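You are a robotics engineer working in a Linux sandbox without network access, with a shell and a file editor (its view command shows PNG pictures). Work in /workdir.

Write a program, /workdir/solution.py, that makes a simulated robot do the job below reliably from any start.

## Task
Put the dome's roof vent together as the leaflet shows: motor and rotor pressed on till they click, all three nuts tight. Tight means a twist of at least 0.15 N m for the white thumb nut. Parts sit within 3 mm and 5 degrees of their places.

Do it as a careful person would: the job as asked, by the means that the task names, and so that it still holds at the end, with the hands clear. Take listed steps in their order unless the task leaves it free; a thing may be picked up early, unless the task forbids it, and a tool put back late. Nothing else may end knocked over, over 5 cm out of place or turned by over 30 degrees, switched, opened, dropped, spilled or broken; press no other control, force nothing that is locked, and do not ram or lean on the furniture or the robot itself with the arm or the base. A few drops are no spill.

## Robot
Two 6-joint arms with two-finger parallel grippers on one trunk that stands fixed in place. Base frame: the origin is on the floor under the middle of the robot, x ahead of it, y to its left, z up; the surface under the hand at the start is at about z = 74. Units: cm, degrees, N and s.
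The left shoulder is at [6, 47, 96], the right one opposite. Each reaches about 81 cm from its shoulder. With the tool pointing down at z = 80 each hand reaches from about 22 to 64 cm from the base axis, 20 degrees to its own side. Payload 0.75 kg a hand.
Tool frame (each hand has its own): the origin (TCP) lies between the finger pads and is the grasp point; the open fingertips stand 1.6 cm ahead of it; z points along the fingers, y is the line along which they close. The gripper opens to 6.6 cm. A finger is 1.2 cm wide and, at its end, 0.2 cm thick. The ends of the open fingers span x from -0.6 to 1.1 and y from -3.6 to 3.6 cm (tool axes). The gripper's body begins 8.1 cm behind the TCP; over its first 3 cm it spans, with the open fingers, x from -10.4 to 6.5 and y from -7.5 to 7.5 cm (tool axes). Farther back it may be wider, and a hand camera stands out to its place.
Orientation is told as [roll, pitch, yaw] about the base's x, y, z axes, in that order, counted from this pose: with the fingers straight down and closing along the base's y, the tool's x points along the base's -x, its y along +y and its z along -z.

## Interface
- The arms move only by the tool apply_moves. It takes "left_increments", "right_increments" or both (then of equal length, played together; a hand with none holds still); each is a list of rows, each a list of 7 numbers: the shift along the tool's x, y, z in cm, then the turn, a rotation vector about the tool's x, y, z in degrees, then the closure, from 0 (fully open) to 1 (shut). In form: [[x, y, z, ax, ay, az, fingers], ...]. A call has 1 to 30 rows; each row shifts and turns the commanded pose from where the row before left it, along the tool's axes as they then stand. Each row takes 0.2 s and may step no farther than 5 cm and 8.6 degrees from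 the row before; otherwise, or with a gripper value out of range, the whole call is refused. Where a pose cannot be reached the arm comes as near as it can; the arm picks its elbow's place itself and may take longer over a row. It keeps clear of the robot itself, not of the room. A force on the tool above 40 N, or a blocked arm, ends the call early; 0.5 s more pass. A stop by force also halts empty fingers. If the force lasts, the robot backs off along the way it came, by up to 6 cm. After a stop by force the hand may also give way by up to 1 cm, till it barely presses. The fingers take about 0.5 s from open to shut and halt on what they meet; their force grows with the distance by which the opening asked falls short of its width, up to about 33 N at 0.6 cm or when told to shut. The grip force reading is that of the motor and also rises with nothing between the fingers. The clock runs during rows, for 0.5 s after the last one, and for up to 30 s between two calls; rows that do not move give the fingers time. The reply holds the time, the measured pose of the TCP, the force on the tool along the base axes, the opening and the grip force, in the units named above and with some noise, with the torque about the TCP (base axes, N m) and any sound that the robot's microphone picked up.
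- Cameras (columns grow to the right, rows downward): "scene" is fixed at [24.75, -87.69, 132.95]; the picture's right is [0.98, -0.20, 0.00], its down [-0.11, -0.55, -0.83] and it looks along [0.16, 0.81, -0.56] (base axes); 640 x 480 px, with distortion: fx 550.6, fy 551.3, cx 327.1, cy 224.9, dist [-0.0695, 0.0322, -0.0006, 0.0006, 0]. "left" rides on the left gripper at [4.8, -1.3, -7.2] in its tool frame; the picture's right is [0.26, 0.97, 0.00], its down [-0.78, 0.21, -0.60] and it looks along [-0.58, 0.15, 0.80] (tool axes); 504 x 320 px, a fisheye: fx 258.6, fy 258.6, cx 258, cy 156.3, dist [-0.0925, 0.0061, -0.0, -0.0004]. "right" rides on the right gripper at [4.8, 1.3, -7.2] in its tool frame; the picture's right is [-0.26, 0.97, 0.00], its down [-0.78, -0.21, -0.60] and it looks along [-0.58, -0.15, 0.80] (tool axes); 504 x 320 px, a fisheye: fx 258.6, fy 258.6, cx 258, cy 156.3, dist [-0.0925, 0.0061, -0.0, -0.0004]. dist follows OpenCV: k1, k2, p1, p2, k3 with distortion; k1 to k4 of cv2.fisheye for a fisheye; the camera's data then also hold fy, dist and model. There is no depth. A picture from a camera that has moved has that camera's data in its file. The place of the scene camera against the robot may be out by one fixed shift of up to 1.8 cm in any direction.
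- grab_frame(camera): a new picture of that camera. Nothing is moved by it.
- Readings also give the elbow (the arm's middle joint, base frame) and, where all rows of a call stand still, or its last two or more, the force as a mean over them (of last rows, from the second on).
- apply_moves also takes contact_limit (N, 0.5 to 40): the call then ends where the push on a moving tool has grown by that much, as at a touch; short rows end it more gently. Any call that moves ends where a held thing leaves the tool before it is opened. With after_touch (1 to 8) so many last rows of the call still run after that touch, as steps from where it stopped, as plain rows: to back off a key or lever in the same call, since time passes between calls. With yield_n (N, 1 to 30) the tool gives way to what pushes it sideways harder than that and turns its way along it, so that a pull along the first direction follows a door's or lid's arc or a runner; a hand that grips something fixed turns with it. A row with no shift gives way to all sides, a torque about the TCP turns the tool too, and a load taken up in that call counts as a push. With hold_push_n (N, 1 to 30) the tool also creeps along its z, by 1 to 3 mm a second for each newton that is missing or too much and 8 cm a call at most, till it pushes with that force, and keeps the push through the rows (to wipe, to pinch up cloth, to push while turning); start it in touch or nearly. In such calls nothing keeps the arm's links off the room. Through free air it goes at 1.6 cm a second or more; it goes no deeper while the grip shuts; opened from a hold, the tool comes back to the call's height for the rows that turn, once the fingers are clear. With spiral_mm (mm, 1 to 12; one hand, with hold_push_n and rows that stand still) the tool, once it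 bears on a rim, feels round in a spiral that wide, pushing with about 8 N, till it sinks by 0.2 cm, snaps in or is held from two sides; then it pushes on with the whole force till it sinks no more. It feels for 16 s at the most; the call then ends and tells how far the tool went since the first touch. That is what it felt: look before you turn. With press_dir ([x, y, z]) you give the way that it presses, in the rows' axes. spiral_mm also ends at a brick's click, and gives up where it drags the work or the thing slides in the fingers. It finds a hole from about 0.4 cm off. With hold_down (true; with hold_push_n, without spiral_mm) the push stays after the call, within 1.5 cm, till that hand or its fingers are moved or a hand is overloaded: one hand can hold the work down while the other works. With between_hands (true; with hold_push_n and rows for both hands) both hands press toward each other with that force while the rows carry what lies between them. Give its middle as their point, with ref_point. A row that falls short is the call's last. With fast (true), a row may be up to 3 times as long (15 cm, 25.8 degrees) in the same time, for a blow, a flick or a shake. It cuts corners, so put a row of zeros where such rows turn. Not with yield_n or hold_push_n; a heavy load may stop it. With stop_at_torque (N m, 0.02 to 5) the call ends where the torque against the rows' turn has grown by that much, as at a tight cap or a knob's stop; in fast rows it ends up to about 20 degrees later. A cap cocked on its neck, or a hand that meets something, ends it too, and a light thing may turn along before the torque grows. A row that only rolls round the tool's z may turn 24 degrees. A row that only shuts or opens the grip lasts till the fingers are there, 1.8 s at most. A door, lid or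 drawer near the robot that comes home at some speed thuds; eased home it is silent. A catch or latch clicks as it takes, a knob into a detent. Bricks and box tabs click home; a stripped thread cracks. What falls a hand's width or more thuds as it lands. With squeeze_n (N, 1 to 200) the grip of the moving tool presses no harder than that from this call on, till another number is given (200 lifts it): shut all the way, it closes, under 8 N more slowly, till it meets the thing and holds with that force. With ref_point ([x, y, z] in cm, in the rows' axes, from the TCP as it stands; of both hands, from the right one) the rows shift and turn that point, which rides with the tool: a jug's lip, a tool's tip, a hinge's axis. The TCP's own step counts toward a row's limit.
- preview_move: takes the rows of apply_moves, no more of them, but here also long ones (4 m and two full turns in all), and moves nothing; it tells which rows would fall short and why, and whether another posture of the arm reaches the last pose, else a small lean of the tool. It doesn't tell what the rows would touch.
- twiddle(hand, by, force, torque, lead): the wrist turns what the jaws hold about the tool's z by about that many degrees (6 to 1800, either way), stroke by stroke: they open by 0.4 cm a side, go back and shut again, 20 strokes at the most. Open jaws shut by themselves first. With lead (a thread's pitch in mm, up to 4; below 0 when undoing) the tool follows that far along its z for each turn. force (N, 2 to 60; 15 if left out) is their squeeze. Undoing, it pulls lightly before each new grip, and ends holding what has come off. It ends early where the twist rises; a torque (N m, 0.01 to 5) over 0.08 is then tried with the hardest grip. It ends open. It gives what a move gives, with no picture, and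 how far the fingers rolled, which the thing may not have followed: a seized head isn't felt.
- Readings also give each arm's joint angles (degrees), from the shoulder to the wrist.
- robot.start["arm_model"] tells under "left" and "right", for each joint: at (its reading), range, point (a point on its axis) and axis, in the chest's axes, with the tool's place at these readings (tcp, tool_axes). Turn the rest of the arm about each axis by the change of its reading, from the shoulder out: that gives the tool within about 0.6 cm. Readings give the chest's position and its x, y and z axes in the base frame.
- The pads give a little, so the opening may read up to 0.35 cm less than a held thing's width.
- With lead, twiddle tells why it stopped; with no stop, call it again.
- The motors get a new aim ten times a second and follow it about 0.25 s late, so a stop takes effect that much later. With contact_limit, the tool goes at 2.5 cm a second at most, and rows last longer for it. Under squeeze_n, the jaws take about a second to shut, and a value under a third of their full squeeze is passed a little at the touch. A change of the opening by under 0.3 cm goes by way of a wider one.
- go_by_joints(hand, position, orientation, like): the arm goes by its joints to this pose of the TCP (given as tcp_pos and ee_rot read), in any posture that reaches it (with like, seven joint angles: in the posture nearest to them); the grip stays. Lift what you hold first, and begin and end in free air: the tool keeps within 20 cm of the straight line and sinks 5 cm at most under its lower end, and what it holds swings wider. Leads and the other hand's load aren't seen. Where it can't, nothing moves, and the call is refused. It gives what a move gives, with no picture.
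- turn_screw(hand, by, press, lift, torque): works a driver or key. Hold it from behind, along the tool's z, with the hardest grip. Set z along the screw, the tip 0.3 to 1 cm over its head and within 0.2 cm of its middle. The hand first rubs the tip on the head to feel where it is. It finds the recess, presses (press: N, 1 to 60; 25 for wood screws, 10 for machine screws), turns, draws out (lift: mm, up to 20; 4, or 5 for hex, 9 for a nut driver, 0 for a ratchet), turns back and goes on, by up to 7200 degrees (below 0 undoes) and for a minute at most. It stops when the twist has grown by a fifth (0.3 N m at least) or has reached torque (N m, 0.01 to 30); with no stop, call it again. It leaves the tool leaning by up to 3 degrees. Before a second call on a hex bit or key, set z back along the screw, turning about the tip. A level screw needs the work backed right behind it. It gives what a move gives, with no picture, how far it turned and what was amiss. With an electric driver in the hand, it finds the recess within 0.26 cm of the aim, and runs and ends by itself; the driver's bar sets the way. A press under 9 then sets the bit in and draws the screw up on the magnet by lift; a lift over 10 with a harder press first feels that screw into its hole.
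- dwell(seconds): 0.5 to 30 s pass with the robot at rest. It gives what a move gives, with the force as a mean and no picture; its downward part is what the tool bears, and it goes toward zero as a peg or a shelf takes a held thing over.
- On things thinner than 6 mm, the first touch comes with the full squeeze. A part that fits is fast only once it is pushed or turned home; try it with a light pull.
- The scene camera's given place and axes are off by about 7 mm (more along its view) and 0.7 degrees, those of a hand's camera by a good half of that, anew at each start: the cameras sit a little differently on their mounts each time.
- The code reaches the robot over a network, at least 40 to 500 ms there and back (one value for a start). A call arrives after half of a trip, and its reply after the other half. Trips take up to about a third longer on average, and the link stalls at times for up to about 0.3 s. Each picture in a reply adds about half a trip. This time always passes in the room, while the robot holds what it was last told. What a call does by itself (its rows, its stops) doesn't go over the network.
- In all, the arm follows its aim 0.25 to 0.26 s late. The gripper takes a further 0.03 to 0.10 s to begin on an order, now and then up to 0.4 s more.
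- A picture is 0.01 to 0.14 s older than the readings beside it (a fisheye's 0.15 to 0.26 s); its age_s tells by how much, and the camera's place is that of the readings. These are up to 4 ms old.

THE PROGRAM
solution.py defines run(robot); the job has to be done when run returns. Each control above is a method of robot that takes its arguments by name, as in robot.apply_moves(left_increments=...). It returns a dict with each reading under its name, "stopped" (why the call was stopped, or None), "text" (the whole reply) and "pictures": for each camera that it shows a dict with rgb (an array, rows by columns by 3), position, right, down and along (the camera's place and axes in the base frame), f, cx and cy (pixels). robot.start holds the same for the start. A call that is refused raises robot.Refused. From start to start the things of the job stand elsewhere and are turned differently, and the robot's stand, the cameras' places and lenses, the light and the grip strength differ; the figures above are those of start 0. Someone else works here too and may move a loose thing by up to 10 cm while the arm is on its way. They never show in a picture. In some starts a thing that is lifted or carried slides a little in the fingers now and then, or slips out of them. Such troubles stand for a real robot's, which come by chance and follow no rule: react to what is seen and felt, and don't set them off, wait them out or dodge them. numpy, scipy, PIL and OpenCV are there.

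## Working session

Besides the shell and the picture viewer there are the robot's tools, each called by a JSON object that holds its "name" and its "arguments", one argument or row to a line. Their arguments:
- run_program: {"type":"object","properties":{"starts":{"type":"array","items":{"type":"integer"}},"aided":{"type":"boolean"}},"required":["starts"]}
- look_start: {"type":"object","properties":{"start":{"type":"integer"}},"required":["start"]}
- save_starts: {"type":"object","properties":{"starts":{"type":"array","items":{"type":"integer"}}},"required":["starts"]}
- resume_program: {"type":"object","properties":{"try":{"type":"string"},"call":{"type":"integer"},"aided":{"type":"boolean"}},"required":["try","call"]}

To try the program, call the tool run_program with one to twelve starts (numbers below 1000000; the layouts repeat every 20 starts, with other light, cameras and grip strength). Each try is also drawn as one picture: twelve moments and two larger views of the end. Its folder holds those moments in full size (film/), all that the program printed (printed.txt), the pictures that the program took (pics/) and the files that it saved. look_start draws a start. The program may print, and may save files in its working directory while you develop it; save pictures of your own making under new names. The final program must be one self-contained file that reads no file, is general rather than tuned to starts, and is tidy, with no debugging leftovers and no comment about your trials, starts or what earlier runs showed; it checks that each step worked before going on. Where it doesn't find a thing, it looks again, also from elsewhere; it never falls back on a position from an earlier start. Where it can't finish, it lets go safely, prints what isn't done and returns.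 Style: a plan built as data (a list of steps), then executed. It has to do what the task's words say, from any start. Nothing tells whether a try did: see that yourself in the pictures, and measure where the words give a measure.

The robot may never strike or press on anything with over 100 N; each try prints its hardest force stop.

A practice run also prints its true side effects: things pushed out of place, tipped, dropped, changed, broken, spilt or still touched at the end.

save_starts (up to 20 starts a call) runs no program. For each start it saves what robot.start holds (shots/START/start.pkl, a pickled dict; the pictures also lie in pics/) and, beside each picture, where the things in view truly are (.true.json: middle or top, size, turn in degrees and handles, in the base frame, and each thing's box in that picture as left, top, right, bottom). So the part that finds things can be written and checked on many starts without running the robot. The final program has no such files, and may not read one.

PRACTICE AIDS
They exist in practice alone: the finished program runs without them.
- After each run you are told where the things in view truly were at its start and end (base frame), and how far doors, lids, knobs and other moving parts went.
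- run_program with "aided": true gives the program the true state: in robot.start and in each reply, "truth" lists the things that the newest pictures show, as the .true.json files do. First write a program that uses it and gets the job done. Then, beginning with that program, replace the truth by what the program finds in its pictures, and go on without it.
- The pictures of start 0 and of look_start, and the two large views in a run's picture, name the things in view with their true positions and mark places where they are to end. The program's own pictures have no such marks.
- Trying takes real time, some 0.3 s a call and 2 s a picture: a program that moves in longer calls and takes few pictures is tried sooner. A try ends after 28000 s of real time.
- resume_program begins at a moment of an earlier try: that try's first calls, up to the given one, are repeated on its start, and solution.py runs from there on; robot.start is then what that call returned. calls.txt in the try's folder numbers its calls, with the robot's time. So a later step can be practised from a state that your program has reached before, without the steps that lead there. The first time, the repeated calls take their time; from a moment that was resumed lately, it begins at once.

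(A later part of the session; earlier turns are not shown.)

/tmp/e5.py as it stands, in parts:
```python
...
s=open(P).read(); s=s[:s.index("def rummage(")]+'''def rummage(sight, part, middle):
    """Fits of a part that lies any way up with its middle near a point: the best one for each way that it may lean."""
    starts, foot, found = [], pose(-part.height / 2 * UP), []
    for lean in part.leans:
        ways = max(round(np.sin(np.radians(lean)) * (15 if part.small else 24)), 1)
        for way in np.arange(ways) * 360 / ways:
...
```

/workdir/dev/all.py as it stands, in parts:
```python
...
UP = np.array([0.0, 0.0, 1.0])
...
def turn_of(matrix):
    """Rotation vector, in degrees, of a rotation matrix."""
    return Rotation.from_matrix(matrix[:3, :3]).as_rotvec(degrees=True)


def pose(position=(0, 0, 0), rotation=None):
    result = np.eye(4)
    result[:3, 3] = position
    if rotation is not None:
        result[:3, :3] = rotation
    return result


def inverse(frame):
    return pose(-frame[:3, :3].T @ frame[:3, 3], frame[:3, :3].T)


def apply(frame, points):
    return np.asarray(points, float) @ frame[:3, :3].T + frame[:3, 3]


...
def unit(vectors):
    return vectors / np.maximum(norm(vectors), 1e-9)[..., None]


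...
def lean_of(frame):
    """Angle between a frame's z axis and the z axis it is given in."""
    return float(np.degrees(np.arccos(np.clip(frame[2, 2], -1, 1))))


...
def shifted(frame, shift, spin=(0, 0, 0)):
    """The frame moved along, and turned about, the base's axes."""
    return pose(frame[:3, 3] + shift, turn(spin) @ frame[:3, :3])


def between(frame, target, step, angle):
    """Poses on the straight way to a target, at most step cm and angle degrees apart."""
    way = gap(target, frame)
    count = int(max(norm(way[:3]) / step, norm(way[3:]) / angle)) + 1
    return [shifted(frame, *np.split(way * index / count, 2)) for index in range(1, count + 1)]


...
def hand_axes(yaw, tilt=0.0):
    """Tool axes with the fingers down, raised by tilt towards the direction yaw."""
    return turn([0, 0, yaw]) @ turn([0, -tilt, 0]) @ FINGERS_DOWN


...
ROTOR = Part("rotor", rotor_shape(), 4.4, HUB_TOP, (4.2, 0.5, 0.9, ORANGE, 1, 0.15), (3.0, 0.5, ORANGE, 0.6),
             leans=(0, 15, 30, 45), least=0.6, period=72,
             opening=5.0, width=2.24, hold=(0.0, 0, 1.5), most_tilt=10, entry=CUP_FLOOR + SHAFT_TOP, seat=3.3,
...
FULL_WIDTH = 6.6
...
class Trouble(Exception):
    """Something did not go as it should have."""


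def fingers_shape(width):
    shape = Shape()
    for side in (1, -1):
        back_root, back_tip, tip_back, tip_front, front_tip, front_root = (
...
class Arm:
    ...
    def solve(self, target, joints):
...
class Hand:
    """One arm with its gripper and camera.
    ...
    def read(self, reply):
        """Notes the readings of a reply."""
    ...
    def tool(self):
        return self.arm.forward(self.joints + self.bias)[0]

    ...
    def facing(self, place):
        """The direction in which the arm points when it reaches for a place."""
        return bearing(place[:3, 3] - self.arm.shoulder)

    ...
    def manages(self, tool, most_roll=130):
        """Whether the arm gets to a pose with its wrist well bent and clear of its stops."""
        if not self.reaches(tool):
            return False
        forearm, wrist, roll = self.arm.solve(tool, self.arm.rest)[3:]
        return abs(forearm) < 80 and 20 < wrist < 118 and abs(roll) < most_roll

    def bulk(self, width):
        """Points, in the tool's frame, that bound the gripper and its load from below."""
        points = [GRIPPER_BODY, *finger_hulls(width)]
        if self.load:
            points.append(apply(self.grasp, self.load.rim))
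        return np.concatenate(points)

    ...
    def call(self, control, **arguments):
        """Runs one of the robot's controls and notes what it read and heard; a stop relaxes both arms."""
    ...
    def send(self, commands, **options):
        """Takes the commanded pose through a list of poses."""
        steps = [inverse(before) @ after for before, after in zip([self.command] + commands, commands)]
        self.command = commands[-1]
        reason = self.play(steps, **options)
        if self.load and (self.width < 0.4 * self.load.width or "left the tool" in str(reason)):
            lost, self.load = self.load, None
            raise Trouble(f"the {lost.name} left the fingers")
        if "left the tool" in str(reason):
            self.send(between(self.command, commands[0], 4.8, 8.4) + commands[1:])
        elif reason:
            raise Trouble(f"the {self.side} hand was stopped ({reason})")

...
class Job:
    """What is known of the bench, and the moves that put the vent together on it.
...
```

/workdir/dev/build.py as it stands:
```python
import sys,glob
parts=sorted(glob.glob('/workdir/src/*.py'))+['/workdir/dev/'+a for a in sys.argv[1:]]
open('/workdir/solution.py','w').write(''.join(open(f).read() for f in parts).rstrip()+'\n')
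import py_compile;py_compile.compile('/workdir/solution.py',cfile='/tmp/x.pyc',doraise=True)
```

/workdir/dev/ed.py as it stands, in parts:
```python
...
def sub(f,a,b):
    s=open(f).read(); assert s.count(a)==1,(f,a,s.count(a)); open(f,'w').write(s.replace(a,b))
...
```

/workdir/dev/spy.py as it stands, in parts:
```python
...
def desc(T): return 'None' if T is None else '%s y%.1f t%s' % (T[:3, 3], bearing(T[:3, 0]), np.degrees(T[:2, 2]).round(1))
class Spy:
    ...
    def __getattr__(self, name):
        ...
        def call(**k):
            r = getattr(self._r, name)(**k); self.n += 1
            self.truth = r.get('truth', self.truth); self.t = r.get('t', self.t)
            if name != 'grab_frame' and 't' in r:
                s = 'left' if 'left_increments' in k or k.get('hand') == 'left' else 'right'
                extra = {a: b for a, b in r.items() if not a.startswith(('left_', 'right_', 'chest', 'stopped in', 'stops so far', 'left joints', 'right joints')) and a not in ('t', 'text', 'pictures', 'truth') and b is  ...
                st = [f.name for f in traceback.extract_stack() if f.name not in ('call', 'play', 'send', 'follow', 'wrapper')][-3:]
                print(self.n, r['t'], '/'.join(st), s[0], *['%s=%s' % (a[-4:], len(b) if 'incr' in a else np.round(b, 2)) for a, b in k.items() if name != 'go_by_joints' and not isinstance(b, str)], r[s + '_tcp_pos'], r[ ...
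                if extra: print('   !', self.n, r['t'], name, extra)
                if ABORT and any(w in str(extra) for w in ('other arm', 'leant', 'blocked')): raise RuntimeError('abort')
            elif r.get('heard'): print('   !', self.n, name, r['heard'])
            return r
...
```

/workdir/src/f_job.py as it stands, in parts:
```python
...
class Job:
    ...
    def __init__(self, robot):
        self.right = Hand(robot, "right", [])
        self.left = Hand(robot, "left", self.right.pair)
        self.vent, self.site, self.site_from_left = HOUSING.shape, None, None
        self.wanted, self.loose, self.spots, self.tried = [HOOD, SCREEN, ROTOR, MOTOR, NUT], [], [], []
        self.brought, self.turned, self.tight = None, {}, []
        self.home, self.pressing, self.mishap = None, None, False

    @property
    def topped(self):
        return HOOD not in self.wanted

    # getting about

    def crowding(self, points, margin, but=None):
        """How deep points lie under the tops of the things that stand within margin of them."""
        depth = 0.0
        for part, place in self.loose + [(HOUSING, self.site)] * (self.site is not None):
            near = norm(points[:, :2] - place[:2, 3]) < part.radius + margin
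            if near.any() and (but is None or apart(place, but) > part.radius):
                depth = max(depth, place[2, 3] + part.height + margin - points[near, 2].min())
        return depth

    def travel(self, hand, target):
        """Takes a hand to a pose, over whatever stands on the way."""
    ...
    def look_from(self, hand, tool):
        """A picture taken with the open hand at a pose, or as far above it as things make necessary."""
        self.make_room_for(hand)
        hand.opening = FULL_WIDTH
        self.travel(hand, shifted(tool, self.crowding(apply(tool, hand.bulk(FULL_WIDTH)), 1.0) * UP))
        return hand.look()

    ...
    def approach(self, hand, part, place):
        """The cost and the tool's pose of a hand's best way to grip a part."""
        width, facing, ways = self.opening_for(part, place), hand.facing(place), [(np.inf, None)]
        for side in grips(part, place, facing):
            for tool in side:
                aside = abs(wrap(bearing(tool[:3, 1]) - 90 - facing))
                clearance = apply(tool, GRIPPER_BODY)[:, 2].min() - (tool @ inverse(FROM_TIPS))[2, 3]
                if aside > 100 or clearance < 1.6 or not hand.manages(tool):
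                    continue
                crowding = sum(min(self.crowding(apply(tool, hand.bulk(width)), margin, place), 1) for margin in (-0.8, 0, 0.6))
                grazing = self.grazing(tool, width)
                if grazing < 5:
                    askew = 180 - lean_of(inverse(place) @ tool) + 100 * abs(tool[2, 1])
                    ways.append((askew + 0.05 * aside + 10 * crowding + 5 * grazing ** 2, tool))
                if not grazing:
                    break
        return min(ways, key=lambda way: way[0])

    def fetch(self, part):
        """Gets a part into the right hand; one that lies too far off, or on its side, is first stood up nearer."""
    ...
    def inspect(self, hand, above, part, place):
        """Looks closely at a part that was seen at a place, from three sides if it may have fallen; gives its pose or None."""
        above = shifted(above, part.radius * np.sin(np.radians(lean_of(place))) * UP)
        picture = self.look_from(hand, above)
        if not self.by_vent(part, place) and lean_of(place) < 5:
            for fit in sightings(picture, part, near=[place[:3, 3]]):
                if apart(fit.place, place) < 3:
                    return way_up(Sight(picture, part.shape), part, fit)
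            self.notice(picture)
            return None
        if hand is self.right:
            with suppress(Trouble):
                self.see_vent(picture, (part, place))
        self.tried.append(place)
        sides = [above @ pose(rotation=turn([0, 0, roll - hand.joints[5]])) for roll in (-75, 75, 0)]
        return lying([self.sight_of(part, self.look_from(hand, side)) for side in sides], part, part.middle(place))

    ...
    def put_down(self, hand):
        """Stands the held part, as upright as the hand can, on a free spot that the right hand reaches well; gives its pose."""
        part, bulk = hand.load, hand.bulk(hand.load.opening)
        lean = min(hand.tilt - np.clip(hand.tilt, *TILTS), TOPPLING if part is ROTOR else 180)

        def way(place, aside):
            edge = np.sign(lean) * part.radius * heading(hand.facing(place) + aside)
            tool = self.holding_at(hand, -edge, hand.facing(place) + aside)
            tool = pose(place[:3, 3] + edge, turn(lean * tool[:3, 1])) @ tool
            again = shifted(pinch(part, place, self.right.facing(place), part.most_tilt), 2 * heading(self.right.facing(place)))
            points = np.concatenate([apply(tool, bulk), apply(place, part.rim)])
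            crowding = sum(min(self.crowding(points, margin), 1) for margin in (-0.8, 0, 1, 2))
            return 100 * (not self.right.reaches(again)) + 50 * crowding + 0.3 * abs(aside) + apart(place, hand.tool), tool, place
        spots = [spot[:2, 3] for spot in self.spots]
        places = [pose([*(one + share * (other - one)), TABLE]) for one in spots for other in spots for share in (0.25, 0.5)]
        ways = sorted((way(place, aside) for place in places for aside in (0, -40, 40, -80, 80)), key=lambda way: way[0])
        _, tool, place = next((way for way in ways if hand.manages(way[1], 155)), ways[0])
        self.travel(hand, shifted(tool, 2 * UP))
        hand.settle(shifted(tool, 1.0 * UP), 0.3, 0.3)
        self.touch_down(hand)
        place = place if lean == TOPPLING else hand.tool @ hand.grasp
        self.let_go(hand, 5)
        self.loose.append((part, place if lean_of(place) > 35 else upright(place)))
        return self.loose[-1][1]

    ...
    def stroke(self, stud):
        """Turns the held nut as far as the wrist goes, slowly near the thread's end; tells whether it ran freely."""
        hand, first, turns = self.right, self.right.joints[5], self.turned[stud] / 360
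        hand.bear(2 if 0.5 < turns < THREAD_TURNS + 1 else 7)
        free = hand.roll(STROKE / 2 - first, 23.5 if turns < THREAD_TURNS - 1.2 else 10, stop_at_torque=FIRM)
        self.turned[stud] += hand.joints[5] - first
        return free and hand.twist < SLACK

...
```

```bash
cd /workdir && sed -n '/^DROP/,$p' runs/054_start251/out.txt | grep -v " notice \|gauge" | cut -c1-250 | head -70; awk '$1>=74 && $1<=86' runs/054_start255/moves.txt | cut -c1-420;  awk '$1>=90 && $1<=100' runs/054_start265/moves.txt | cut -c1-620
```

```text
DROP rotor 54 11/14 [43.0, -16.5, 79.0] t73
press the rotor onto the shaft till it clicks: the rotor left the fingers
> 54 67.1 recover
   57 overlook True 0.74/467  TRUE [49.2, -13.1, 77.8] y-90 t0 b[ 0.   0.1 -1.3 -0.4]
   59 sits  0.75/273  TRUE [43.0, -16.5, 79.0] y-65 t73 | [49.2, -13.1, 77.8] y-90 t0 
   leads [] TRUE rotor [43.0, -16.5, 79.0] y-65 t73
   leads [] TRUE rotor [43.0, -16.5, 79.0] y-65 t73
   leads ['[ 43.5 -16.9  78.9] t72', '[35.2 22.  76. ] t37', '[ 21.5 -20.4  73.4] t50', '[ 44.9 -16.7  75.5] t51', '[28.5 21.9 74.2] t47'] TRUE rotor [43.0, -16.5, 79.0] y-65 t73
> 85 144.2 take rotor [ 44.26 -16.41  78.64] y-35.7 t[-47.6 -26.5]
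   approach right lean 0 cost 0 aside 0 handlean 0 tilt -0 graze 0
   93 inspect  0.83/342  TRUE [43.0, -16.5, 79.0] y-65 t73 | [49.2, -13.1, 77.8] y-90 t0 
> 93 188.2 take rotor [34.73 21.68 75.24] y-13.5 t[30.  17.8]
   102 inspect    TRUE [43.0, -16.5, 79.0] y-65 t73 | [49.2, -13.1, 77.8] y-90 t0 
> 102 220.5 take rotor [ 20.88 -19.99  72.81] y14.2 t[ 37.6 -22.7]
   ! 104 238.3 apply_moves {'right hand out of reach, approached as far as the arm can': "row 9 (row 9: the arm would meet the robot's body; short by 0.7 cm and 1.0 degrees)"}
   104 inspect RAISED   TRUE [43.0, -16.5, 79.0] y-65 t73 | [49.2, -13.1, 77.8] y-90 t0 
press the rotor onto the shaft till it clicks: the right hand was stopped (right hand out of reach, approached as far as the arm can)
> 104 238.3 recover
> 104 238.3 let_go right 5
   110 overlook True 0.76/492  TRUE [49.2, -13.1, 77.8] y-90 t0 b[ 0.1  0.  -1.2 -0.5]
   112 sits  0.76/281  TRUE [43.0, -16.5, 79.0] y-65 t73 | [49.2, -13.1, 77.8] y-90 t0 
   leads [] TRUE rotor [43.0, -16.5, 79.0] y-65 t73
   leads ['[ 43.4 -16.8  79. ] t72', '[ 20.6 -16.6  75.9] t57', '[37.8 20.8 76.7] t47', '[ 46.4 -16.1  74.6] t32', '[28.6 22.1 75.9] t41', '[19.7 10.3 73.6] t48'] TRUE rotor [43.0, -16.5, 79.0] y-65 t73
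> 136 300.8 take rotor [ 19.98 -17.18  75.37] y-22.8 t[35.4 32.4]
   144 inspect  0.00/0  TRUE [43.0, -16.5, 79.0] y-65 t73 | [49.2, -13.1, 77.8] y-90 t0 
> 144 346.4 take rotor [37.52 20.11 76.09] y-22.3 t[17.9 37.9]
   153 inspect    TRUE [43.0, -16.5, 79.0] y-65 t73 | [49.2, -13.1, 77.8] y-90 t0 
> 153 378.4 take rotor [ 45.93 -15.88  73.82] y11.0 t[ 26.4 -14.8]
   approach right lean 0 cost 80 aside 0 handlean 0 tilt -0 graze 4
   162 inspect  0.64/410  TRUE [43.0, -16.5, 79.0] y-65 t73 | [49.2, -13.1, 77.8] y-90 t0 
> 162 414.5 take rotor [ 44.24 -16.38  78.67] y-35.0 t[-47.5 -26.5]
   approach right lean 0 cost 1 aside -15 handlean 0 tilt -0 graze 0
   170 inspect  0.81/325  TRUE [43.0, -16.5, 79.0] y-65 t73 | [49.2, -13.1, 77.8] y-90 t0 
press the rotor onto the shaft till it clicks: no rotor was found
> 170 439.3 recover
   172 overlook True 0.77/484  TRUE [49.2, -13.1, 77.8] y-90 t0 b[ 0.1  0.  -1.2 -0.5]
   174 sits  0.79/293  TRUE [43.0, -16.5, 79.0] y-65 t73 | [49.2, -13.1, 77.8] y-90 t0 
   leads [] TRUE rotor [43.0, -16.5, 79.0] y-65 t73
   leads [] TRUE rotor [43.0, -16.5, 79.0] y-65 t73
   leads ['[ 43.4 -16.7  79. ] t72', '[ 20.2 -16.   76. ] t56', '[37.5 20.9 77. ] t45', '[ 44.9 -16.7  75.4] t50', '[29.  22.7 74.1] t42', '[23.1 14.8 76.8] t45'] TRUE rotor [43.0, -16.5, 79.0] y-65 t73
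> 200 528.6 take rotor [ 19.55 -16.57  75.42] y36.6 t[35.5 31.5]
   208 inspect  0.59/9  TRUE [43.0, -16.5, 79.0] y-65 t73 | [49.2, -13.1, 77.8] y-90 t0 
> 208 574.2 take rotor [37.13 20.32 76.28] y-20.1 t[19.8 35.7]
   217 inspect    TRUE [43.0, -16.5, 79.0] y-65 t73 | [49.2, -13.1, 77.8] y-90 t0 
> 217 606.8 take rotor [ 44.25 -16.29  78.69] y-36.3 t[-47.7 -26.5]
   approach right lean 0 cost 1 aside -15 handlean 0 tilt -0 graze 0
   226 inspect  0.82/340  TRUE [43.0, -16.5, 79.0] y-65 t73 | [49.2, -13.1, 77.8] y-90 t0 
> 226 637.8 take rotor [ 45.41 -16.16  74.73] y-15.2 t[-30.1 -31.8]
   approach right lean 0 cost 4 aside 75 handlean 0 tilt -0 graze 0
   234 inspect [ 44.09 -16.57  78.83] y-34.0 t[-46.9 -27.5] 0.76/416 a0.66/294/t72/p1.8  TRUE [43.0, -16.5, 79.0] y-65 t73 | [49.2, -13.1, 77.8] y-90 t0 
   approach right lean 72 cost 60 aside -6 handlean 26 tilt -46 graze 0
   243 comes_along False 0.83/72 0.99/42 0.57/53 G [-1.   -0.08  2.52] [32.7  3. ] TRUE [41.6, -16.8, 82.2] y-71 t62 | [49.3, -13.1, 77.8] y-89 t0 
   243 close_in  0.83/72 0.99/42 0.57/53 G [-1.   -0.08  2.52] [32.7  3. ] TRUE [41.6, -16.8, 82.2] y-71 t62 | [49.3, -13.1, 77.8] y-89 t0 
> 243 684.1 put_down right
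   ! 244 687.0 apply_moves {'stopped': 'stopped in row 9 (right hand): the held thing left the tool; the commanded pose is now the measured one', 'heard': 'thud'}
press the rotor onto the shaft till it clicks: the rotor left the fingers
Not done: press the rotor onto the shaft till it clicks; set the screen on its ledge; set the hood on the studs; start the first nut; tighten the first nut; start the second nut; tighten the second nut; start the third nut; tighten the third nut; tur
74 108.3 close_in/settle/trim r ents=1 [27.57, -10.85, 76.24] [1.4, 37.0, 110.0] F [0.9, 2.7, -0.2] T [-0.18, 0.02, -0.02] w 4.99 0.0 
75 109.3 close_in/settle/move r ents=1 [27.51, -10.9, 76.3] [1.6, 37.7, 110.4] F [-3.2, -8.6, 2.0] T [0.25, 0.0, 0.03] w 4.99 0.0 
76 110.3 close_in/settle/move r ents=1 [27.54, -10.89, 76.35] [1.8, 37.7, 110.3] F [-0.9, -4.2, -1.6] T [0.18, -0.04, 0.13] w 4.99 0.1 
77 111.3 close_in/settle/trim r ents=1 [27.59, -10.67, 76.22] [1.2, 37.0, 110.0] F [1.5, 5.3, -1.5] T [-0.19, 0.06, -0.06] w 4.99 0.1 
78 112.2 close_in/settle/move r ents=1 [27.6, -10.8, 76.44] [1.4, 37.6, 110.0] F [-0.9, -3.7, -4.0] T [0.25, -0.02, 0.08] w 4.99 0.1 
80 114.5 take/close_in/grip r ents=1 [27.65, -10.67, 76.48] [1.3, 37.4, 110.1] F [-0.6, 0.6, -0.3] T [0.18, -0.04, 0.07] w 3.14 32.8 
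82 121.6 put_down/travel/move r ents=25 [30.38, -10.21, 85.63] [-2.7, -74.8, -18.1] F [-1.3, -7.4, 2.9] T [-0.08, -0.01, -0.09] w 3.14 32.8 
83 122.5 put_down/settle/move r ents=1 [30.37, -10.16, 85.55] [-1.9, -74.9, -18.9] F [-0.5, 1.0, -0.2] T [-0.08, -0.04, -0.13] w 0.0 18.1 {'stopped': 'stopped in row 1 (right hand): the held thing left the tool; the commanded pose is now the measured one'}
84 123.5 let_go/bear/move r ents=1 [30.34, -10.19, 85.6] [-2.3, -75.0, -18.6] F [0.3, -1.2, -4.6] T [0.1, 0.18, 0.12] w 0.0 18.4 
85 124.7 recover/let_go/grip r ents=1 [30.35, -10.22, 85.62] [-2.2, -75.0, -18.8] F [0.6, -0.7, -3.6] T [0.01, 0.02, 0.14] w 1.41 0.0 
86 126.5 recover/let_go/move r ents=5 [30.34, -10.12, 91.39] [1.5, -74.7, -22.5] F [0.8, 5.6, -4.4] T [0.13, 0.11, 0.21] w 1.41 0.0 
91 108.0 take/close_in/grip r ents=1 [41.63, -24.86, 76.04] [-2.0, 17.3, -3.0] F [4.0, 2.3, -0.3] T [0.07, -0.21, -0.05] w 3.06 32.5 
93 113.9 put_down/travel/move r ents=21 [34.49, -16.55, 85.46] [2.5, -87.5, -31.9] F [-2.2, -6.4, 3.1] T [-0.06, -0.14, -0.06] w 3.02 31.8 {'right hand out of reach, approached as far as the arm can': "row 21 (row 21: the arm would meet the robot's body; short by 1.6 cm and 0.0 degrees)"}
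94 116.0 carry_out/recover/move r ents=7 [34.53, -16.43, 88.64] [21.2, -86.5, -50.7] F [2.9, 6.7, -5.9] T [0.11, 0.17, 0.11] w 3.02 31.9 
95 119.4 carry_out/recover/roll r ents=18 oint=[ 4.25 -0.07  0.  ] [36.2, -12.71, 84.64] [-86.5, 14.7, 61.5] F [-1.6, -3.0, 1.9] T [-0.06, -0.17, -0.07] w 2.99 32.2 {'right hand out of reach, approached as far as the arm can': "row 14 (row 14: the arm would meet the robot's body; short by 0.6 cm and 7.0 degrees)"}
96 125.7 put_down/travel/move r ents=23 [34.82, -12.47, 85.58] [5.5, -87.5, -32.0] F [-2.2, -7.0, 2.9] T [-0.09, -0.17, -0.07] w 2.99 32.2 {'right hand out of reach, approached as far as the arm can': "row 23 (row 23: the arm would meet the robot's body; short by 1.6 cm and 0.0 degrees)"}
97 126.5 let_go/bear/move r ents=1 [34.83, -12.44, 85.56] [6.8, -87.3, -33.4] F [-1.4, -4.6, -0.8] T [-0.03, -0.11, -0.03] w 2.99 32.1 
98 127.5 recover/let_go/grip r ents=1 [34.82, -12.4, 85.57] [8.5, -87.1, -35.3] F [-0.6, -3.5, -0.5] T [-0.03, -0.1, 0.03] w 4.39 0.1 
99 129.2 recover/let_go/move r ents=5 [34.82, -12.4, 90.75] [16.4, -86.6, -43.3] F [2.5, 7.2, -4.4] T [0.11, 0.2, 0.07] w 4.39 0.0 
100 131.0 carry_out/recover/roll r ents=6 oint=[0. 0. 0.] [34.84, -12.4, 90.87] [-85.5, 47.9, 66.6] F [1.4, 4.8, -4.5] T [0.09, 0.19, 0.12] w 4.39 0.0 
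```

```bash
cd /workdir && cat > dev/opt_prev.py <<'E'
def run(robot):
    job = Job(robot); h = job.right
    for target in (pose([34.8, -12.4, 85.5], hand_axes(-32, 87)), pose([30.4, -10.2, 85.6], hand_axes(-18, 75)), pose([24.5, -2, 76.3], hand_axes(110, -37)), pose([35, -20, 78], hand_axes(40, 0)), pose([25, -20, 78], hand_axes(55, 0)), pose([22, -10, 78], hand_axes(65, 0))):
        step = inverse(h.command) @ target
        for steps in ([step], [inverse(a) @ b for a, b in zip([h.command] + between(h.command, target, 10, 20), between(h.command, target, 10, 20))]):
            r = robot.preview_move(right_increments=[[*s[:3, 3], *turn_of(s), 0] for s in steps])
            print(len(steps), h.arm.solve(target, h.arm.rest).round(), {k: v for k, v in r.items() if k != 'pictures'})
E
python3 dev/build.py opt_prev.py
```

```text
(no output)
```

{"name": "run_program", "arguments": {
  "starts": [255],
  "aided": true
}}

```text
start 255: the program ran to its end; ended at 3 s after 12 calls; force stops 0; side effects: none; picture: runs/055_start255/film.png
truly, at the start (base frame, cm): vent housing middle [48.2, -14.2, 77.8], turned -90.0 degrees; insect screen middle [52.4, -35.4, 75.4], turned -89.0 degrees; solar hood middle [50.7, 5.8, 75.0], turned -90.0 degrees; fan motor middle [28.9, -17.8, 75.7], turned -101.0 degrees; fan rotor middle [36.1, -29.7, 75.0], turned -118.0 degrees; white thumb nut middle [31.7, 8.9, 74.8], turned -71.0 degrees; white thumb nut middle [29.6, -2.4, 74.8], turned -94.0 degrees; white thumb nut middle [37.2, -2.0, 74.8], turned -69.0 degrees; brass post middle [35.7, -59.2, 79.8], turned -90.0 degrees; brass post middle [40.7, -59.2, 79.8], turned -90.0 degrees; green mosaic pane middle [54.7, -52.9, 79.4], turned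 0.0 degrees; yellow mosaic pane middle [54.7, -56.5, 79.4], turned 0.0 degrees; brass post middle [35.7, -64.2, 79.8], turned -90.0 degrees; vent leaflet middle [72.0, -31.2, 87.3], turned -90.0 degrees; brass post middle [40.7, -64.2, 79.8], turned -90.0 degrees; purple mosaic pane middle [54.7, -60.1, 79.4], turned 0.0 degrees
truly, at the end (base frame, cm): vent housing middle [48.2, -14.2, 77.8], turned -90.0 degrees; insect screen middle [52.4, -35.4, 75.4], turned -89.0 degrees; solar hood middle [50.7, 5.8, 75.0], turned -90.0 degrees; fan motor middle [28.9, -17.8, 75.7], turned -101.0 degrees; fan rotor middle [36.1, -29.7, 75.0], turned -118.0 degrees; white thumb nut middle [31.7, 8.9, 74.8], turned -71.0 degrees; white thumb nut middle [29.6, -2.4, 74.8], turned -94.0 degrees; white thumb nut middle [37.2, -2.0, 74.8], turned -69.0 degrees; brass post middle [35.7, -59.2, 79.8], turned -90.0 degrees; brass post middle [40.7, -59.2, 79.8], turned -90.0 degrees; green mosaic pane middle [54.7, -52.9, 79.4], turned 0.0 degrees; yellow mosaic pane middle [54.7, -56.5, 79.4], turned 0.0 degrees; brass post middle [35.7, -64.2, 79.8], turned -90.0 degrees; vent leaflet middle [72.0, -31.2, 87.3], turned -90.0 degrees; brass post middle [40.7, -64.2, 79.8], turned -90.0 degrees; purple mosaic pane middle [54.7, -60.1, 79.4], turned 0.0 degrees
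ol turned by [-10.0, 28.0, 0.0] degrees about the base axes)", 'right hand would fall short': "row 4 (row 4: the arm would meet the robot's body; short by 2.9 cm and 5.0 degrees; no clear posture reaches the last pose from here; it does with the tool turned by [-10.0, 28.0, 0.0] degrees about the base axes)", 'truth': [{'name': 'vent housing', 'centre': [48.2, -14.2, 77.8], 'size': [16.4, 16.4, 7.5], 'yaw': -90.0, 'tilt': 0, 'foot_top_z': [74.0, 81.5]}, {'name': 'insect screen', 'centre': [52.4, -35.4, 75.4], 'size': [11.2, 11.2, 2.8], 'yaw': -89.0, 'tilt': 0, 'foot_top_z': [74.0, 76.8]}, {'name': 'solar hood', 'centre': [50.7, 5.8, 75.0], 'size': [16.4, 16.2, 2.0], 'yaw': -90.0, 'tilt': 0, 'foot_top_z': [74.0, 76.0]}, {'name': 'fan motor', 'centre': [28.9, -17.8, 75.7], 'size': [3.2, 3.2, 3.5], 'yaw': -101.0, 'tilt': 0, 'foot_top_z': [74.0, 77.5]}, {'name': 'fan rotor', 'centre': [36.1, -29.7, 75.0], 'size': [8.3, 8.8, 2.0], 'yaw': -118.0, 'tilt': 0, 'foot_top_z': [74.0, 76.0]}, {'name': 'white thumb nut', 'centre': [31.7, 8.9, 74.8], 'size': [2.5, 2.5, 1.7], 'yaw': -71.0, 'tilt': 0, 'foot_top_z': [74.0, 75.7]}, {'name': 'white thumb nut', 'centre': [29.6, -2.4, 74.8], 'size': [2.5, 2.5, 1.7], 'yaw': -94.0, 'tilt': 0, 'foot_top_z': [74.0, 75.7]}, {'name': 'white thumb nut', 'centre': [37.2, -2.0, 74.8], 'size': [2.5, 2.5, 1.7], 'yaw': -69.0, 'tilt': 0, 'foot_top_z': [74.0, 75.7]}, {'name': 'brass post', 'centre': [35.7, -59.2, 79.8], 'size': [1.1, 1.1, 10.3], 'yaw': -90.0, 'tilt': 0, 'foot_top_z': [74.7, 85.0]}, {'name': 'brass post', 'centre': [40.7, -59.2, 79.8], 'size': [1.1, 1.1, 10.3], 'yaw': -90.0, 'tilt': 0, 'foot_top_z': [74.7, 85.0]}, {'name': 'green mosaic pane', 'centre': [54.7, -52.9, 79.4], 'size': [4.4, 0.4, 10.0], 'yaw': 0.0, 'tilt': 2, 'foot_top_z': [74.4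, 84.4]}, {'name': 'yellow mosaic pane', 'centre': [54.7, -56.5, 79.4], 'size': [4.4, 0.4, 10.0], 'yaw': 0.0, 'tilt': 2, 'foot_top_z': [74.4, 84.4]}, {'name': 'brass post', 'centre': [35.7, -64.2, 79.8], 'size': [1.1, 1.1, 10.3], 'yaw': -90.0, 'tilt': 0, 'foot_top_z': [74.7, 85.0]}, {'name': 'vent leaflet', 'centre': [72.0, -31.2, 87.3], 'size': [42.0, 19.3, 26.5], 'yaw': -90.0, 'tilt': 0, 'foot_top_z': [74.0, 100.5]}, {'name': 'brass post', 'centre': [40.7, -64.2, 79.8], 'size': [1.1, 1.1, 10.3], 'yaw': -90.0, 'tilt': 0, 'foot_top_z': [74.7, 85.0]}, {'name': 'purple mosaic pane', 'centre': [54.7, -60.1, 79.4], 'size': [4.4, 0.4, 10.0], 'yaw': 0.0, 'tilt': 2, 'foot_top_z': [74.4, 84.4]}]}
```

```bash
cd /workdir && sed "s/'truth'.*//" runs/055_start255/printed.txt | cut -c1-700; grep -h "out of reach" runs/0[3-5]*/moves.txt | sed 's/.*\(right\|left\) hand out of reach//' | cut -c1-140 | sed 's/[0-9.]\+/N/g' | sort | uniq -c | sort -rn | head; grep "out of reach" runs/04[5-9]*/moves.txt runs/05*/moves.txt | cut -c1-150
```

```text
1 [ 75.  52.  88. -75.  99. 142.] {'stopped': None, 'text': 'every row is in reach', 'every row is in reach': '', 
5 [ 75.  52.  88. -75.  99. 142.] {'stopped': None, 'text': 'every row is in reach', 'every row is in reach': '', 
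1 [ 82.  42.  99. -73.  84. 142.] {'stopped': None, 'text': 'every row is in reach', 'every row is in reach': '', 
4 [ 82.  42.  99. -73.  84. 142.] {'stopped': None, 'text': 'every row is in reach', 'every row is in reach': '', 
1 [ 76.  67.  43. -20. 101. -33.] {'stopped': None, 'text': "right hand would fall short: row 1 (row 1: the arm would meet the robot's body; short by 3.3 cm and 9.0 degrees; no clear posture reaches the last pose from here; it does with the tool turned by [28.0, 10.0, 1.0] degrees about the base axes)", 'right hand would fall short': "row 1 (row 1: the arm would meet the robot's body; short by 3.3 cm and 9.0 degrees; no clear posture reaches the last pose from here; it does with the tool turned by [28.0, 10.0, 1.0] degrees about the base axes)", 
6 [ 76.  67.  43. -20. 101. -33.] {'stopped': None, 'text': "right hand would fall short: row 6 (row 6: the arm would meet the robot's body; short by 3.1 cm and 8.0 degrees; no clear posture reaches the last pose from here; it does with the tool turned by [28.0, 10.0, 1.0] degrees about the base axes)", 'right hand would fall short': "row 6 (row 6: the arm would meet the robot's body; short by 3.1 cm and 8.0 degrees; no clear posture reaches the last pose from here; it does with the tool turned by [28.0, 10.0, 1.0] degrees about the base axes)", 
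1 [ 43.  27. 109.   0.  43.   3.] {'stopped': None, 'text': 'every row is in reach', 'every row is in reach': '', 
3 [ 43.  27. 109.   0.  43.   3.] {'stopped': None, 'text': 'every row is in reach', 'every row is in reach': '', 
1 [ 55.  19. 125.   0.  36.  -0.] {'stopped': None, 'text': 'every row is in reach', 'every row is in reach': '', 
4 [ 55.  19. 125.   0.  36.  -0.] {'stopped': None, 'text': 'every row is in reach', 'every row is in reach': '', 
1 [ 67.  28. 108.   0.  44.   2.] {'stopped': None, 'text': "right hand would fall short: row 1 (row 1: the arm would meet the robot's body; short by 2.9 cm and 5.0 degrees; no clear posture reaches the last pose from here; it does with the tool turned by [-10.0, 28.0, 0.0] degrees about the base axes)", 'right hand would fall short': "row 1 (row 1: the arm would meet the robot's body; short by 2.9 cm and 5.0 degrees; no clear posture reaches the last pose from here; it does with the tool turned by [-10.0, 28.0, 0.0] degrees about the base axes)", 
4 [ 67.  28. 108.   0.  44.   2.] {'stopped': None, 'text': "right hand would fall short: row 4 (row 4: the arm would meet the robot's body; short by 2.9 cm and 5.0 degrees; no clear posture reaches the last pose from here; it does with the tool turned by [-10.0, 28.0, 0.0] degrees about the base axes)", 'right hand would fall short': "row 4 (row 4: the arm would meet the robot's body; short by 2.9 cm and 5.0 degrees; no clear posture reaches the last pose from here; it does with the tool turned by [-10.0, 28.0, 0.0] degrees about the base axes)", 
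     25 , approached as far as the arm can': 'row N (row N: joint N at its end (N is at the shoulder); short by N cm and N degrees)'}
      7 , approached as far as the arm can': "row N (row N: the arm would meet the robot's body; short by N cm and N degrees)"}
      1 , approached as far as the arm can': "row N (row N: the arm can't take that pose from this posture; short by N cm and N degrees)"}
runs/051_start244/moves.txt:1063 1356.9 carry_out/recover/roll l ents=4 oint=[0. 0. 0.] [48.77, -7.24, 85.52] [58.3, -2.7, -178.8] F [-3.1, 0.5, -3.0]
runs/051_start250/moves.txt:1059 1403.0 withdraw/recover/roll l ents=5 oint=[0. 0. 0.] [48.7, -4.1, 86.74] [59.6, -9.4, 179.1] F [-1.1, 0.4, -2.2] T [
runs/053_start260/moves.txt:131 221.6 put_down/tip_back/move r ents=29 [28.05, 3.34, 80.46] [-3.3, -52.3, 28.7] F [-0.6, 0.1, 0.3] T [0.01, -0.01, -0.
runs/054_start251/moves.txt:104 238.3 look_from/travel/move r ents=10 [20.6, -21.88, 85.02] [1.0, 0.4, 57.5] F [-2.6, -5.5, 1.0] T [-0.2, 0.05, 0.03] 
runs/054_start255/moves.txt:101 159.8 close_in/travel/move r ents=12 [23.85, -5.51, 80.44] [-5.7, 19.6, 89.5] F [-2.0, -9.9, 1.7] T [0.21, 0.01, 0.01]
runs/054_start255/moves.txt:114 182.3 close_in/travel/move r ents=11 [23.45, -6.49, 80.28] [-5.5, 16.5, 85.5] F [-3.2, -9.4, -0.1] T [0.19, -0.02, -0.
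runs/054_start265/moves.txt:93 113.9 put_down/travel/move r ents=21 [34.49, -16.55, 85.46] [2.5, -87.5, -31.9] F [-2.2, -6.4, 3.1] T [-0.06, -0.14, -0
runs/054_start265/moves.txt:95 119.4 carry_out/recover/roll r ents=18 oint=[ 4.25 -0.07  0.  ] [36.2, -12.71, 84.64] [-86.5, 14.7, 61.5] F [-1.6, -3.0
runs/054_start265/moves.txt:96 125.7 put_down/travel/move r ents=23 [34.82, -12.47, 85.58] [5.5, -87.5, -32.0] F [-2.2, -7.0, 2.9] T [-0.09, -0.17, -0
```

```bash
cd /workdir && awk '$1>=1054' runs/051_start250/moves.txt | cut -c1-420 | head -20; tail -12 runs/051_start250/out.txt | cut -c1-250; echo; awk '$1>=1060 && $1<1068' runs/051_start244/moves.txt | cut -c1-420;  grep -c "withdraw/recover/roll l\|recover/roll l" runs/051*/moves.txt
```

```text
1054 1395.1 recover/lift_off/move l ents=6 [48.71, -4.08, 86.42] [2.2, -60.3, -98.7] F [8.7, -7.0, -3.6] T [-0.02, -0.08, 0.14] w 0.0 15.1 
1055 1395.9 let_go/bear/move r ents=1 [46.75, -18.2, 82.92] [-1.4, 0.1, 36.7] F [-0.1, -0.6, -1.0] T [0.05, -0.02, 0.01] w 4.52 0.0 
1056 1396.8 recover/let_go/grip r ents=1 [46.75, -18.19, 82.93] [-1.4, 0.1, 36.7] F [1.2, 0.5, -1.3] T [-0.05, -0.01, 0.01] w 5.93 0.0 
1057 1398.4 recover/let_go/move r ents=5 [46.78, -18.25, 88.16] [-1.5, -0.3, 36.6] F [-0.5, -0.1, -3.8] T [0.07, -0.23, 0.04] w 5.93 0.1 
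1058 1401.4 rest/travel/move r ents=12 [30.32, -36.45, 98.27] [-2.0, -0.7, 20.6] F [4.4, 2.7, 0.6] T [0.05, -0.22, 0.0] w 5.93 0.1 
1059 1403.0 withdraw/recover/roll l ents=5 oint=[0. 0. 0.] [48.7, -4.1, 86.74] [59.6, -9.4, 179.1] F [-1.1, 0.4, -2.2] T [-0.02, 0.0, -0.03] w 0.0 15.2 {'left hand out of reach, approached as far as the arm can': 'row 5 (row 5: joint 6 at its end (1 is at the shoulder); short by 0.2 cm and 20.0 degrees)'}
1060 1408.0 rest/travel/move l ents=22 [26.89, 27.68, 99.03] [-0.7, -4.6, -45.0] F [-0.4, -1.3, 0.2] T [-0.11, -0.15, 0.01] w 0.0 14.8 
1061 1408.8 rest/travel/anchor l [26.92, 27.64, 97.95] [-0.8, -2.2, -44.7] F [-1.2, 2.2, 0.3] T [0.0, -0.07, -0.03] w 0.0 14.3 
> 1037 1370.9 hold_down 2
> 1037 1370.9 stand_by
   1039 sits [-0.02 -0.16  6.22] y-0.3 t[-0.2  0.3] 0.62/276 0.68/110 0.68/110 G [0.37 0.   2.21] [-0.3  0.3] TRUE [46.4, -18.3, 81.5] y53 t0 | [47.1, -11.6, 77.8] y174 t0 
   1050 see_nut [-3.4  -5.85  6.61] y0.0 t[-0.3  0.9] 0.79/175 0.19/197 0.20/187 0.17/207 0.16/195 0.18/191 0.34/184 0.66/185 0.63/185 0.79/175 0.79/175 0.79/175 0.64/183 0.66/180 0.14/167 0.14/163 0.13/144 0.13/132 0.13/151 0.08/128 0.67/86  TRUE [4
   1053 see_nut RAISED 0.71/184 0.16/208 0.22/193 0.17/186 0.17/199 0.22/186 0.18/180 0.57/187 0.59/187 0.60/181 0.71/184 0.71/184 0.60/185 0.60/181 0.17/144 0.14/150 0.16/141 0.12/143 0.12/144 0.12/141  TRUE [46.4, -18.3, 81.5] y53 t0 | [47.1, -11.6
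loosen: the housing was not seen where it had stood
Not done: loosen; turn the vent back to how it stood; take the hands clear
CHECK 13 1053 t 1392.0 real 2860 lag [-0.3 -3.2 -0.4 -0.1 -0.3 -0.4  0.1 -0.6  0.4  0.2  0.1 -0.1]
== take the hands clear
> 1053 1392.0 recover
> 1054 1395.1 let_go right 5
   ! 1059 1403.0 apply_moves {'left hand out of reach, approached as far as the arm can': 'row 5 (row 5: joint 6 at its end (1 is at the shoulder); short by 0.2 cm and 20.0 degrees)'}

1060 1350.9 recover/let_go/grip r ents=1 [48.1, -21.26, 82.72] [-1.5, 2.6, 32.7] F [-2.7, -1.3, -1.1] T [0.03, -0.16, -0.02] w 5.92 0.1 
1061 1352.5 recover/let_go/move r ents=5 [48.2, -21.23, 87.91] [-1.6, 2.1, 32.5] F [-1.2, 0.1, -3.7] T [0.07, -0.17, -0.01] w 5.92 0.1 
1062 1355.5 rest/travel/move r ents=12 [29.67, -36.52, 98.36] [-1.4, 1.5, 20.3] F [4.9, 3.5, 1.3] T [0.07, -0.1, -0.02] w 5.92 0.0 
1063 1356.9 carry_out/recover/roll l ents=4 oint=[0. 0. 0.] [48.77, -7.24, 85.52] [58.3, -2.7, -178.8] F [-3.1, 0.5, -3.0] T [0.06, -0.09, 0.12] w 0.0 23.6 {'left hand out of reach, approached as far as the arm can': 'row 4 (row 4: joint 6 at its end (1 is at the shoulder); short by 0.1 cm and 4.0 degrees)'}
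1064 1361.9 rest/travel/move l ents=22 [27.28, 29.08, 98.69] [2.4, -2.8, -45.9] F [1.2, -1.9, 0.6] T [-0.01, -0.11, -0.06] w 0.0 24.4 
1065 1362.7 rest/travel/anchor l [27.14, 29.2, 97.59] [2.2, 0.4, -45.4] F [-3.0, 2.8, -1.0] T [-0.05, -0.09, -0.01] w 0.0 24.2 
1066 1365.7 look_from/travel/move r ents=12 [46.07, -17.15, 90.15] [-1.3, 2.5, 37.4] F [-5.5, -4.1, -1.0] T [-0.05, 0.07, -0.02] w 6.6 0.1 
runs/051_start161/moves.txt:0
runs/051_start240/moves.txt:0
runs/051_start241/moves.txt:0
runs/051_start242/moves.txt:0
runs/051_start243/moves.txt:0
runs/051_start244/moves.txt:1
runs/051_start245/moves.txt:0
runs/051_start246/moves.txt:0
runs/051_start247/moves.txt:0
runs/051_start248/moves.txt:0
runs/051_start249/moves.txt:0
runs/051_start250/moves.txt:1
```

```bash
cd /workdir/dev && cat > e.py <<'E'
from ed import *
import re
s=open(J).read(); s=s.replace("hand.joints[5]","hand.rolled").replace("self.right.joints[5]","self.right.rolled"); open(J,'w').write(s)
sub(H,'''    @property
    def tilt(self):''','''    @property
    def rolled(self):
        """How far the wrist is rolled, about the tool's z, from the middle of its range."""
        return self.joints[5] * np.sign(self.arm.axes[5] @ self.arm.home[:3, 2])

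    @property
    def tilt(self):''')
sub(H,'''    def bulk(self, width):''','''    def clears_body(self, tool):
        """Whether the arm gets to a pose, and a little beyond, without meeting the robot's body."""
        step = inverse(self.tool) @ shifted(tool, -0.7 * unit(tool[:3, 3] * [1, 1, 0]))
        reply = self.call("preview_move", **{self.side + "_increments": [[*step[:3, 3].tolist(), *turn_of(step).tolist(), 0]]})
        return "robot's body" not in reply["text"]

    def bulk(self, width):''')
sub(H,'''    """Something did not go as it should have."""
''','''    """Something did not go as it should have."""


class OutOfReach(Trouble):
    """An arm did not get as far as it was told to."""
''')
sub(H,'''            raise Trouble(f"the {self.side} hand was stopped ({reason})")''','''            raise (OutOfReach if "out of reach" in reason else Trouble)(f"the {self.side} hand was stopped ({reason})")''')
sub(J,'''        self.travel(hand, shifted(tool, self.crowding(apply(tool, hand.bulk(FULL_WIDTH)), 1.0) * UP))
''','''        with suppress(OutOfReach):
            self.travel(hand, shifted(tool, self.crowding(apply(tool, hand.bulk(FULL_WIDTH)), 1.0) * UP))
''')
sub(J,'''at a pose, or as far above it as things make necessary."""''','''at a pose, or as near to it as things allow."""''')
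sub(J,'''hand.facing(place), [(np.inf, None)]''','''hand.facing(place), []''')
sub(J,'''        return min(ways, key=lambda way: way[0])

    def fetch''','''        ways.sort(key=lambda way: way[0])
        return next((way for way in ways if hand.clears_body(way[1])), (np.inf, None))

    def fetch''')
sub(J,"if hand.manages(way[1], 155)), ways[0])","if hand.manages(way[1], 155) and hand.clears_body(way[1])), ways[0])")
sub(J,"if abs(hand.rolled) > 90:","if abs(hand.rolled) > 90 and lean_of(hand.tool) > 160:")
sub(P,"leans=(0, 15, 30, 45), least=0.6","leans=(0, 15, 32, 50, 70), least=0.6")
sub(S,"if name != 'grab_frame' and 't' in r:","if name not in ('grab_frame', 'preview_move') and 't' in r:")
E
python3 e.py; grep -n "rolled" ../src/f_job.py; cat build.py
```

```text
284:        sides = [above @ pose(rotation=turn([0, 0, roll - hand.rolled])) for roll in (-75, 75, 0)]
617:            hand.roll(-STROKE / 2 - hand.rolled)
666:        """Takes a fresh grip on the nut on a stud, with the wrist rolled back; gives the height at which the nut was seen."""
673:        hand.roll(-STROKE / 2 - hand.rolled)
688:        hand, first, turns = self.right, self.right.rolled, self.turned[stud] / 360
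691:        self.turned[stud] += hand.rolled - first
748:            hand.roll(spin / 2 - hand.rolled)
777:            if abs(hand.rolled) > 90 and lean_of(hand.tool) > 160:
779:                hand.roll(-hand.rolled)
import sys,glob
parts=sorted(glob.glob('/workdir/src/*.py'))+['/workdir/dev/'+a for a in sys.argv[1:]]
open('/workdir/solution.py','w').write(''.join(open(f).read() for f in parts).rstrip()+'\n')
import py_compile;py_compile.compile('/workdir/solution.py',cfile='/tmp/x.pyc',doraise=True)
```

```bash
cd /workdir && cat >> dev/spy.py <<'E'
_clears = Hand.clears_body
def clears_body(self, tool):
    r = _clears(self, tool)
    if not r: print('   BODY', self.side, desc(tool))
    return r
Hand.clears_body = clears_body
E
python3 dev/build.py spy.py
```

```text
(no output)
```

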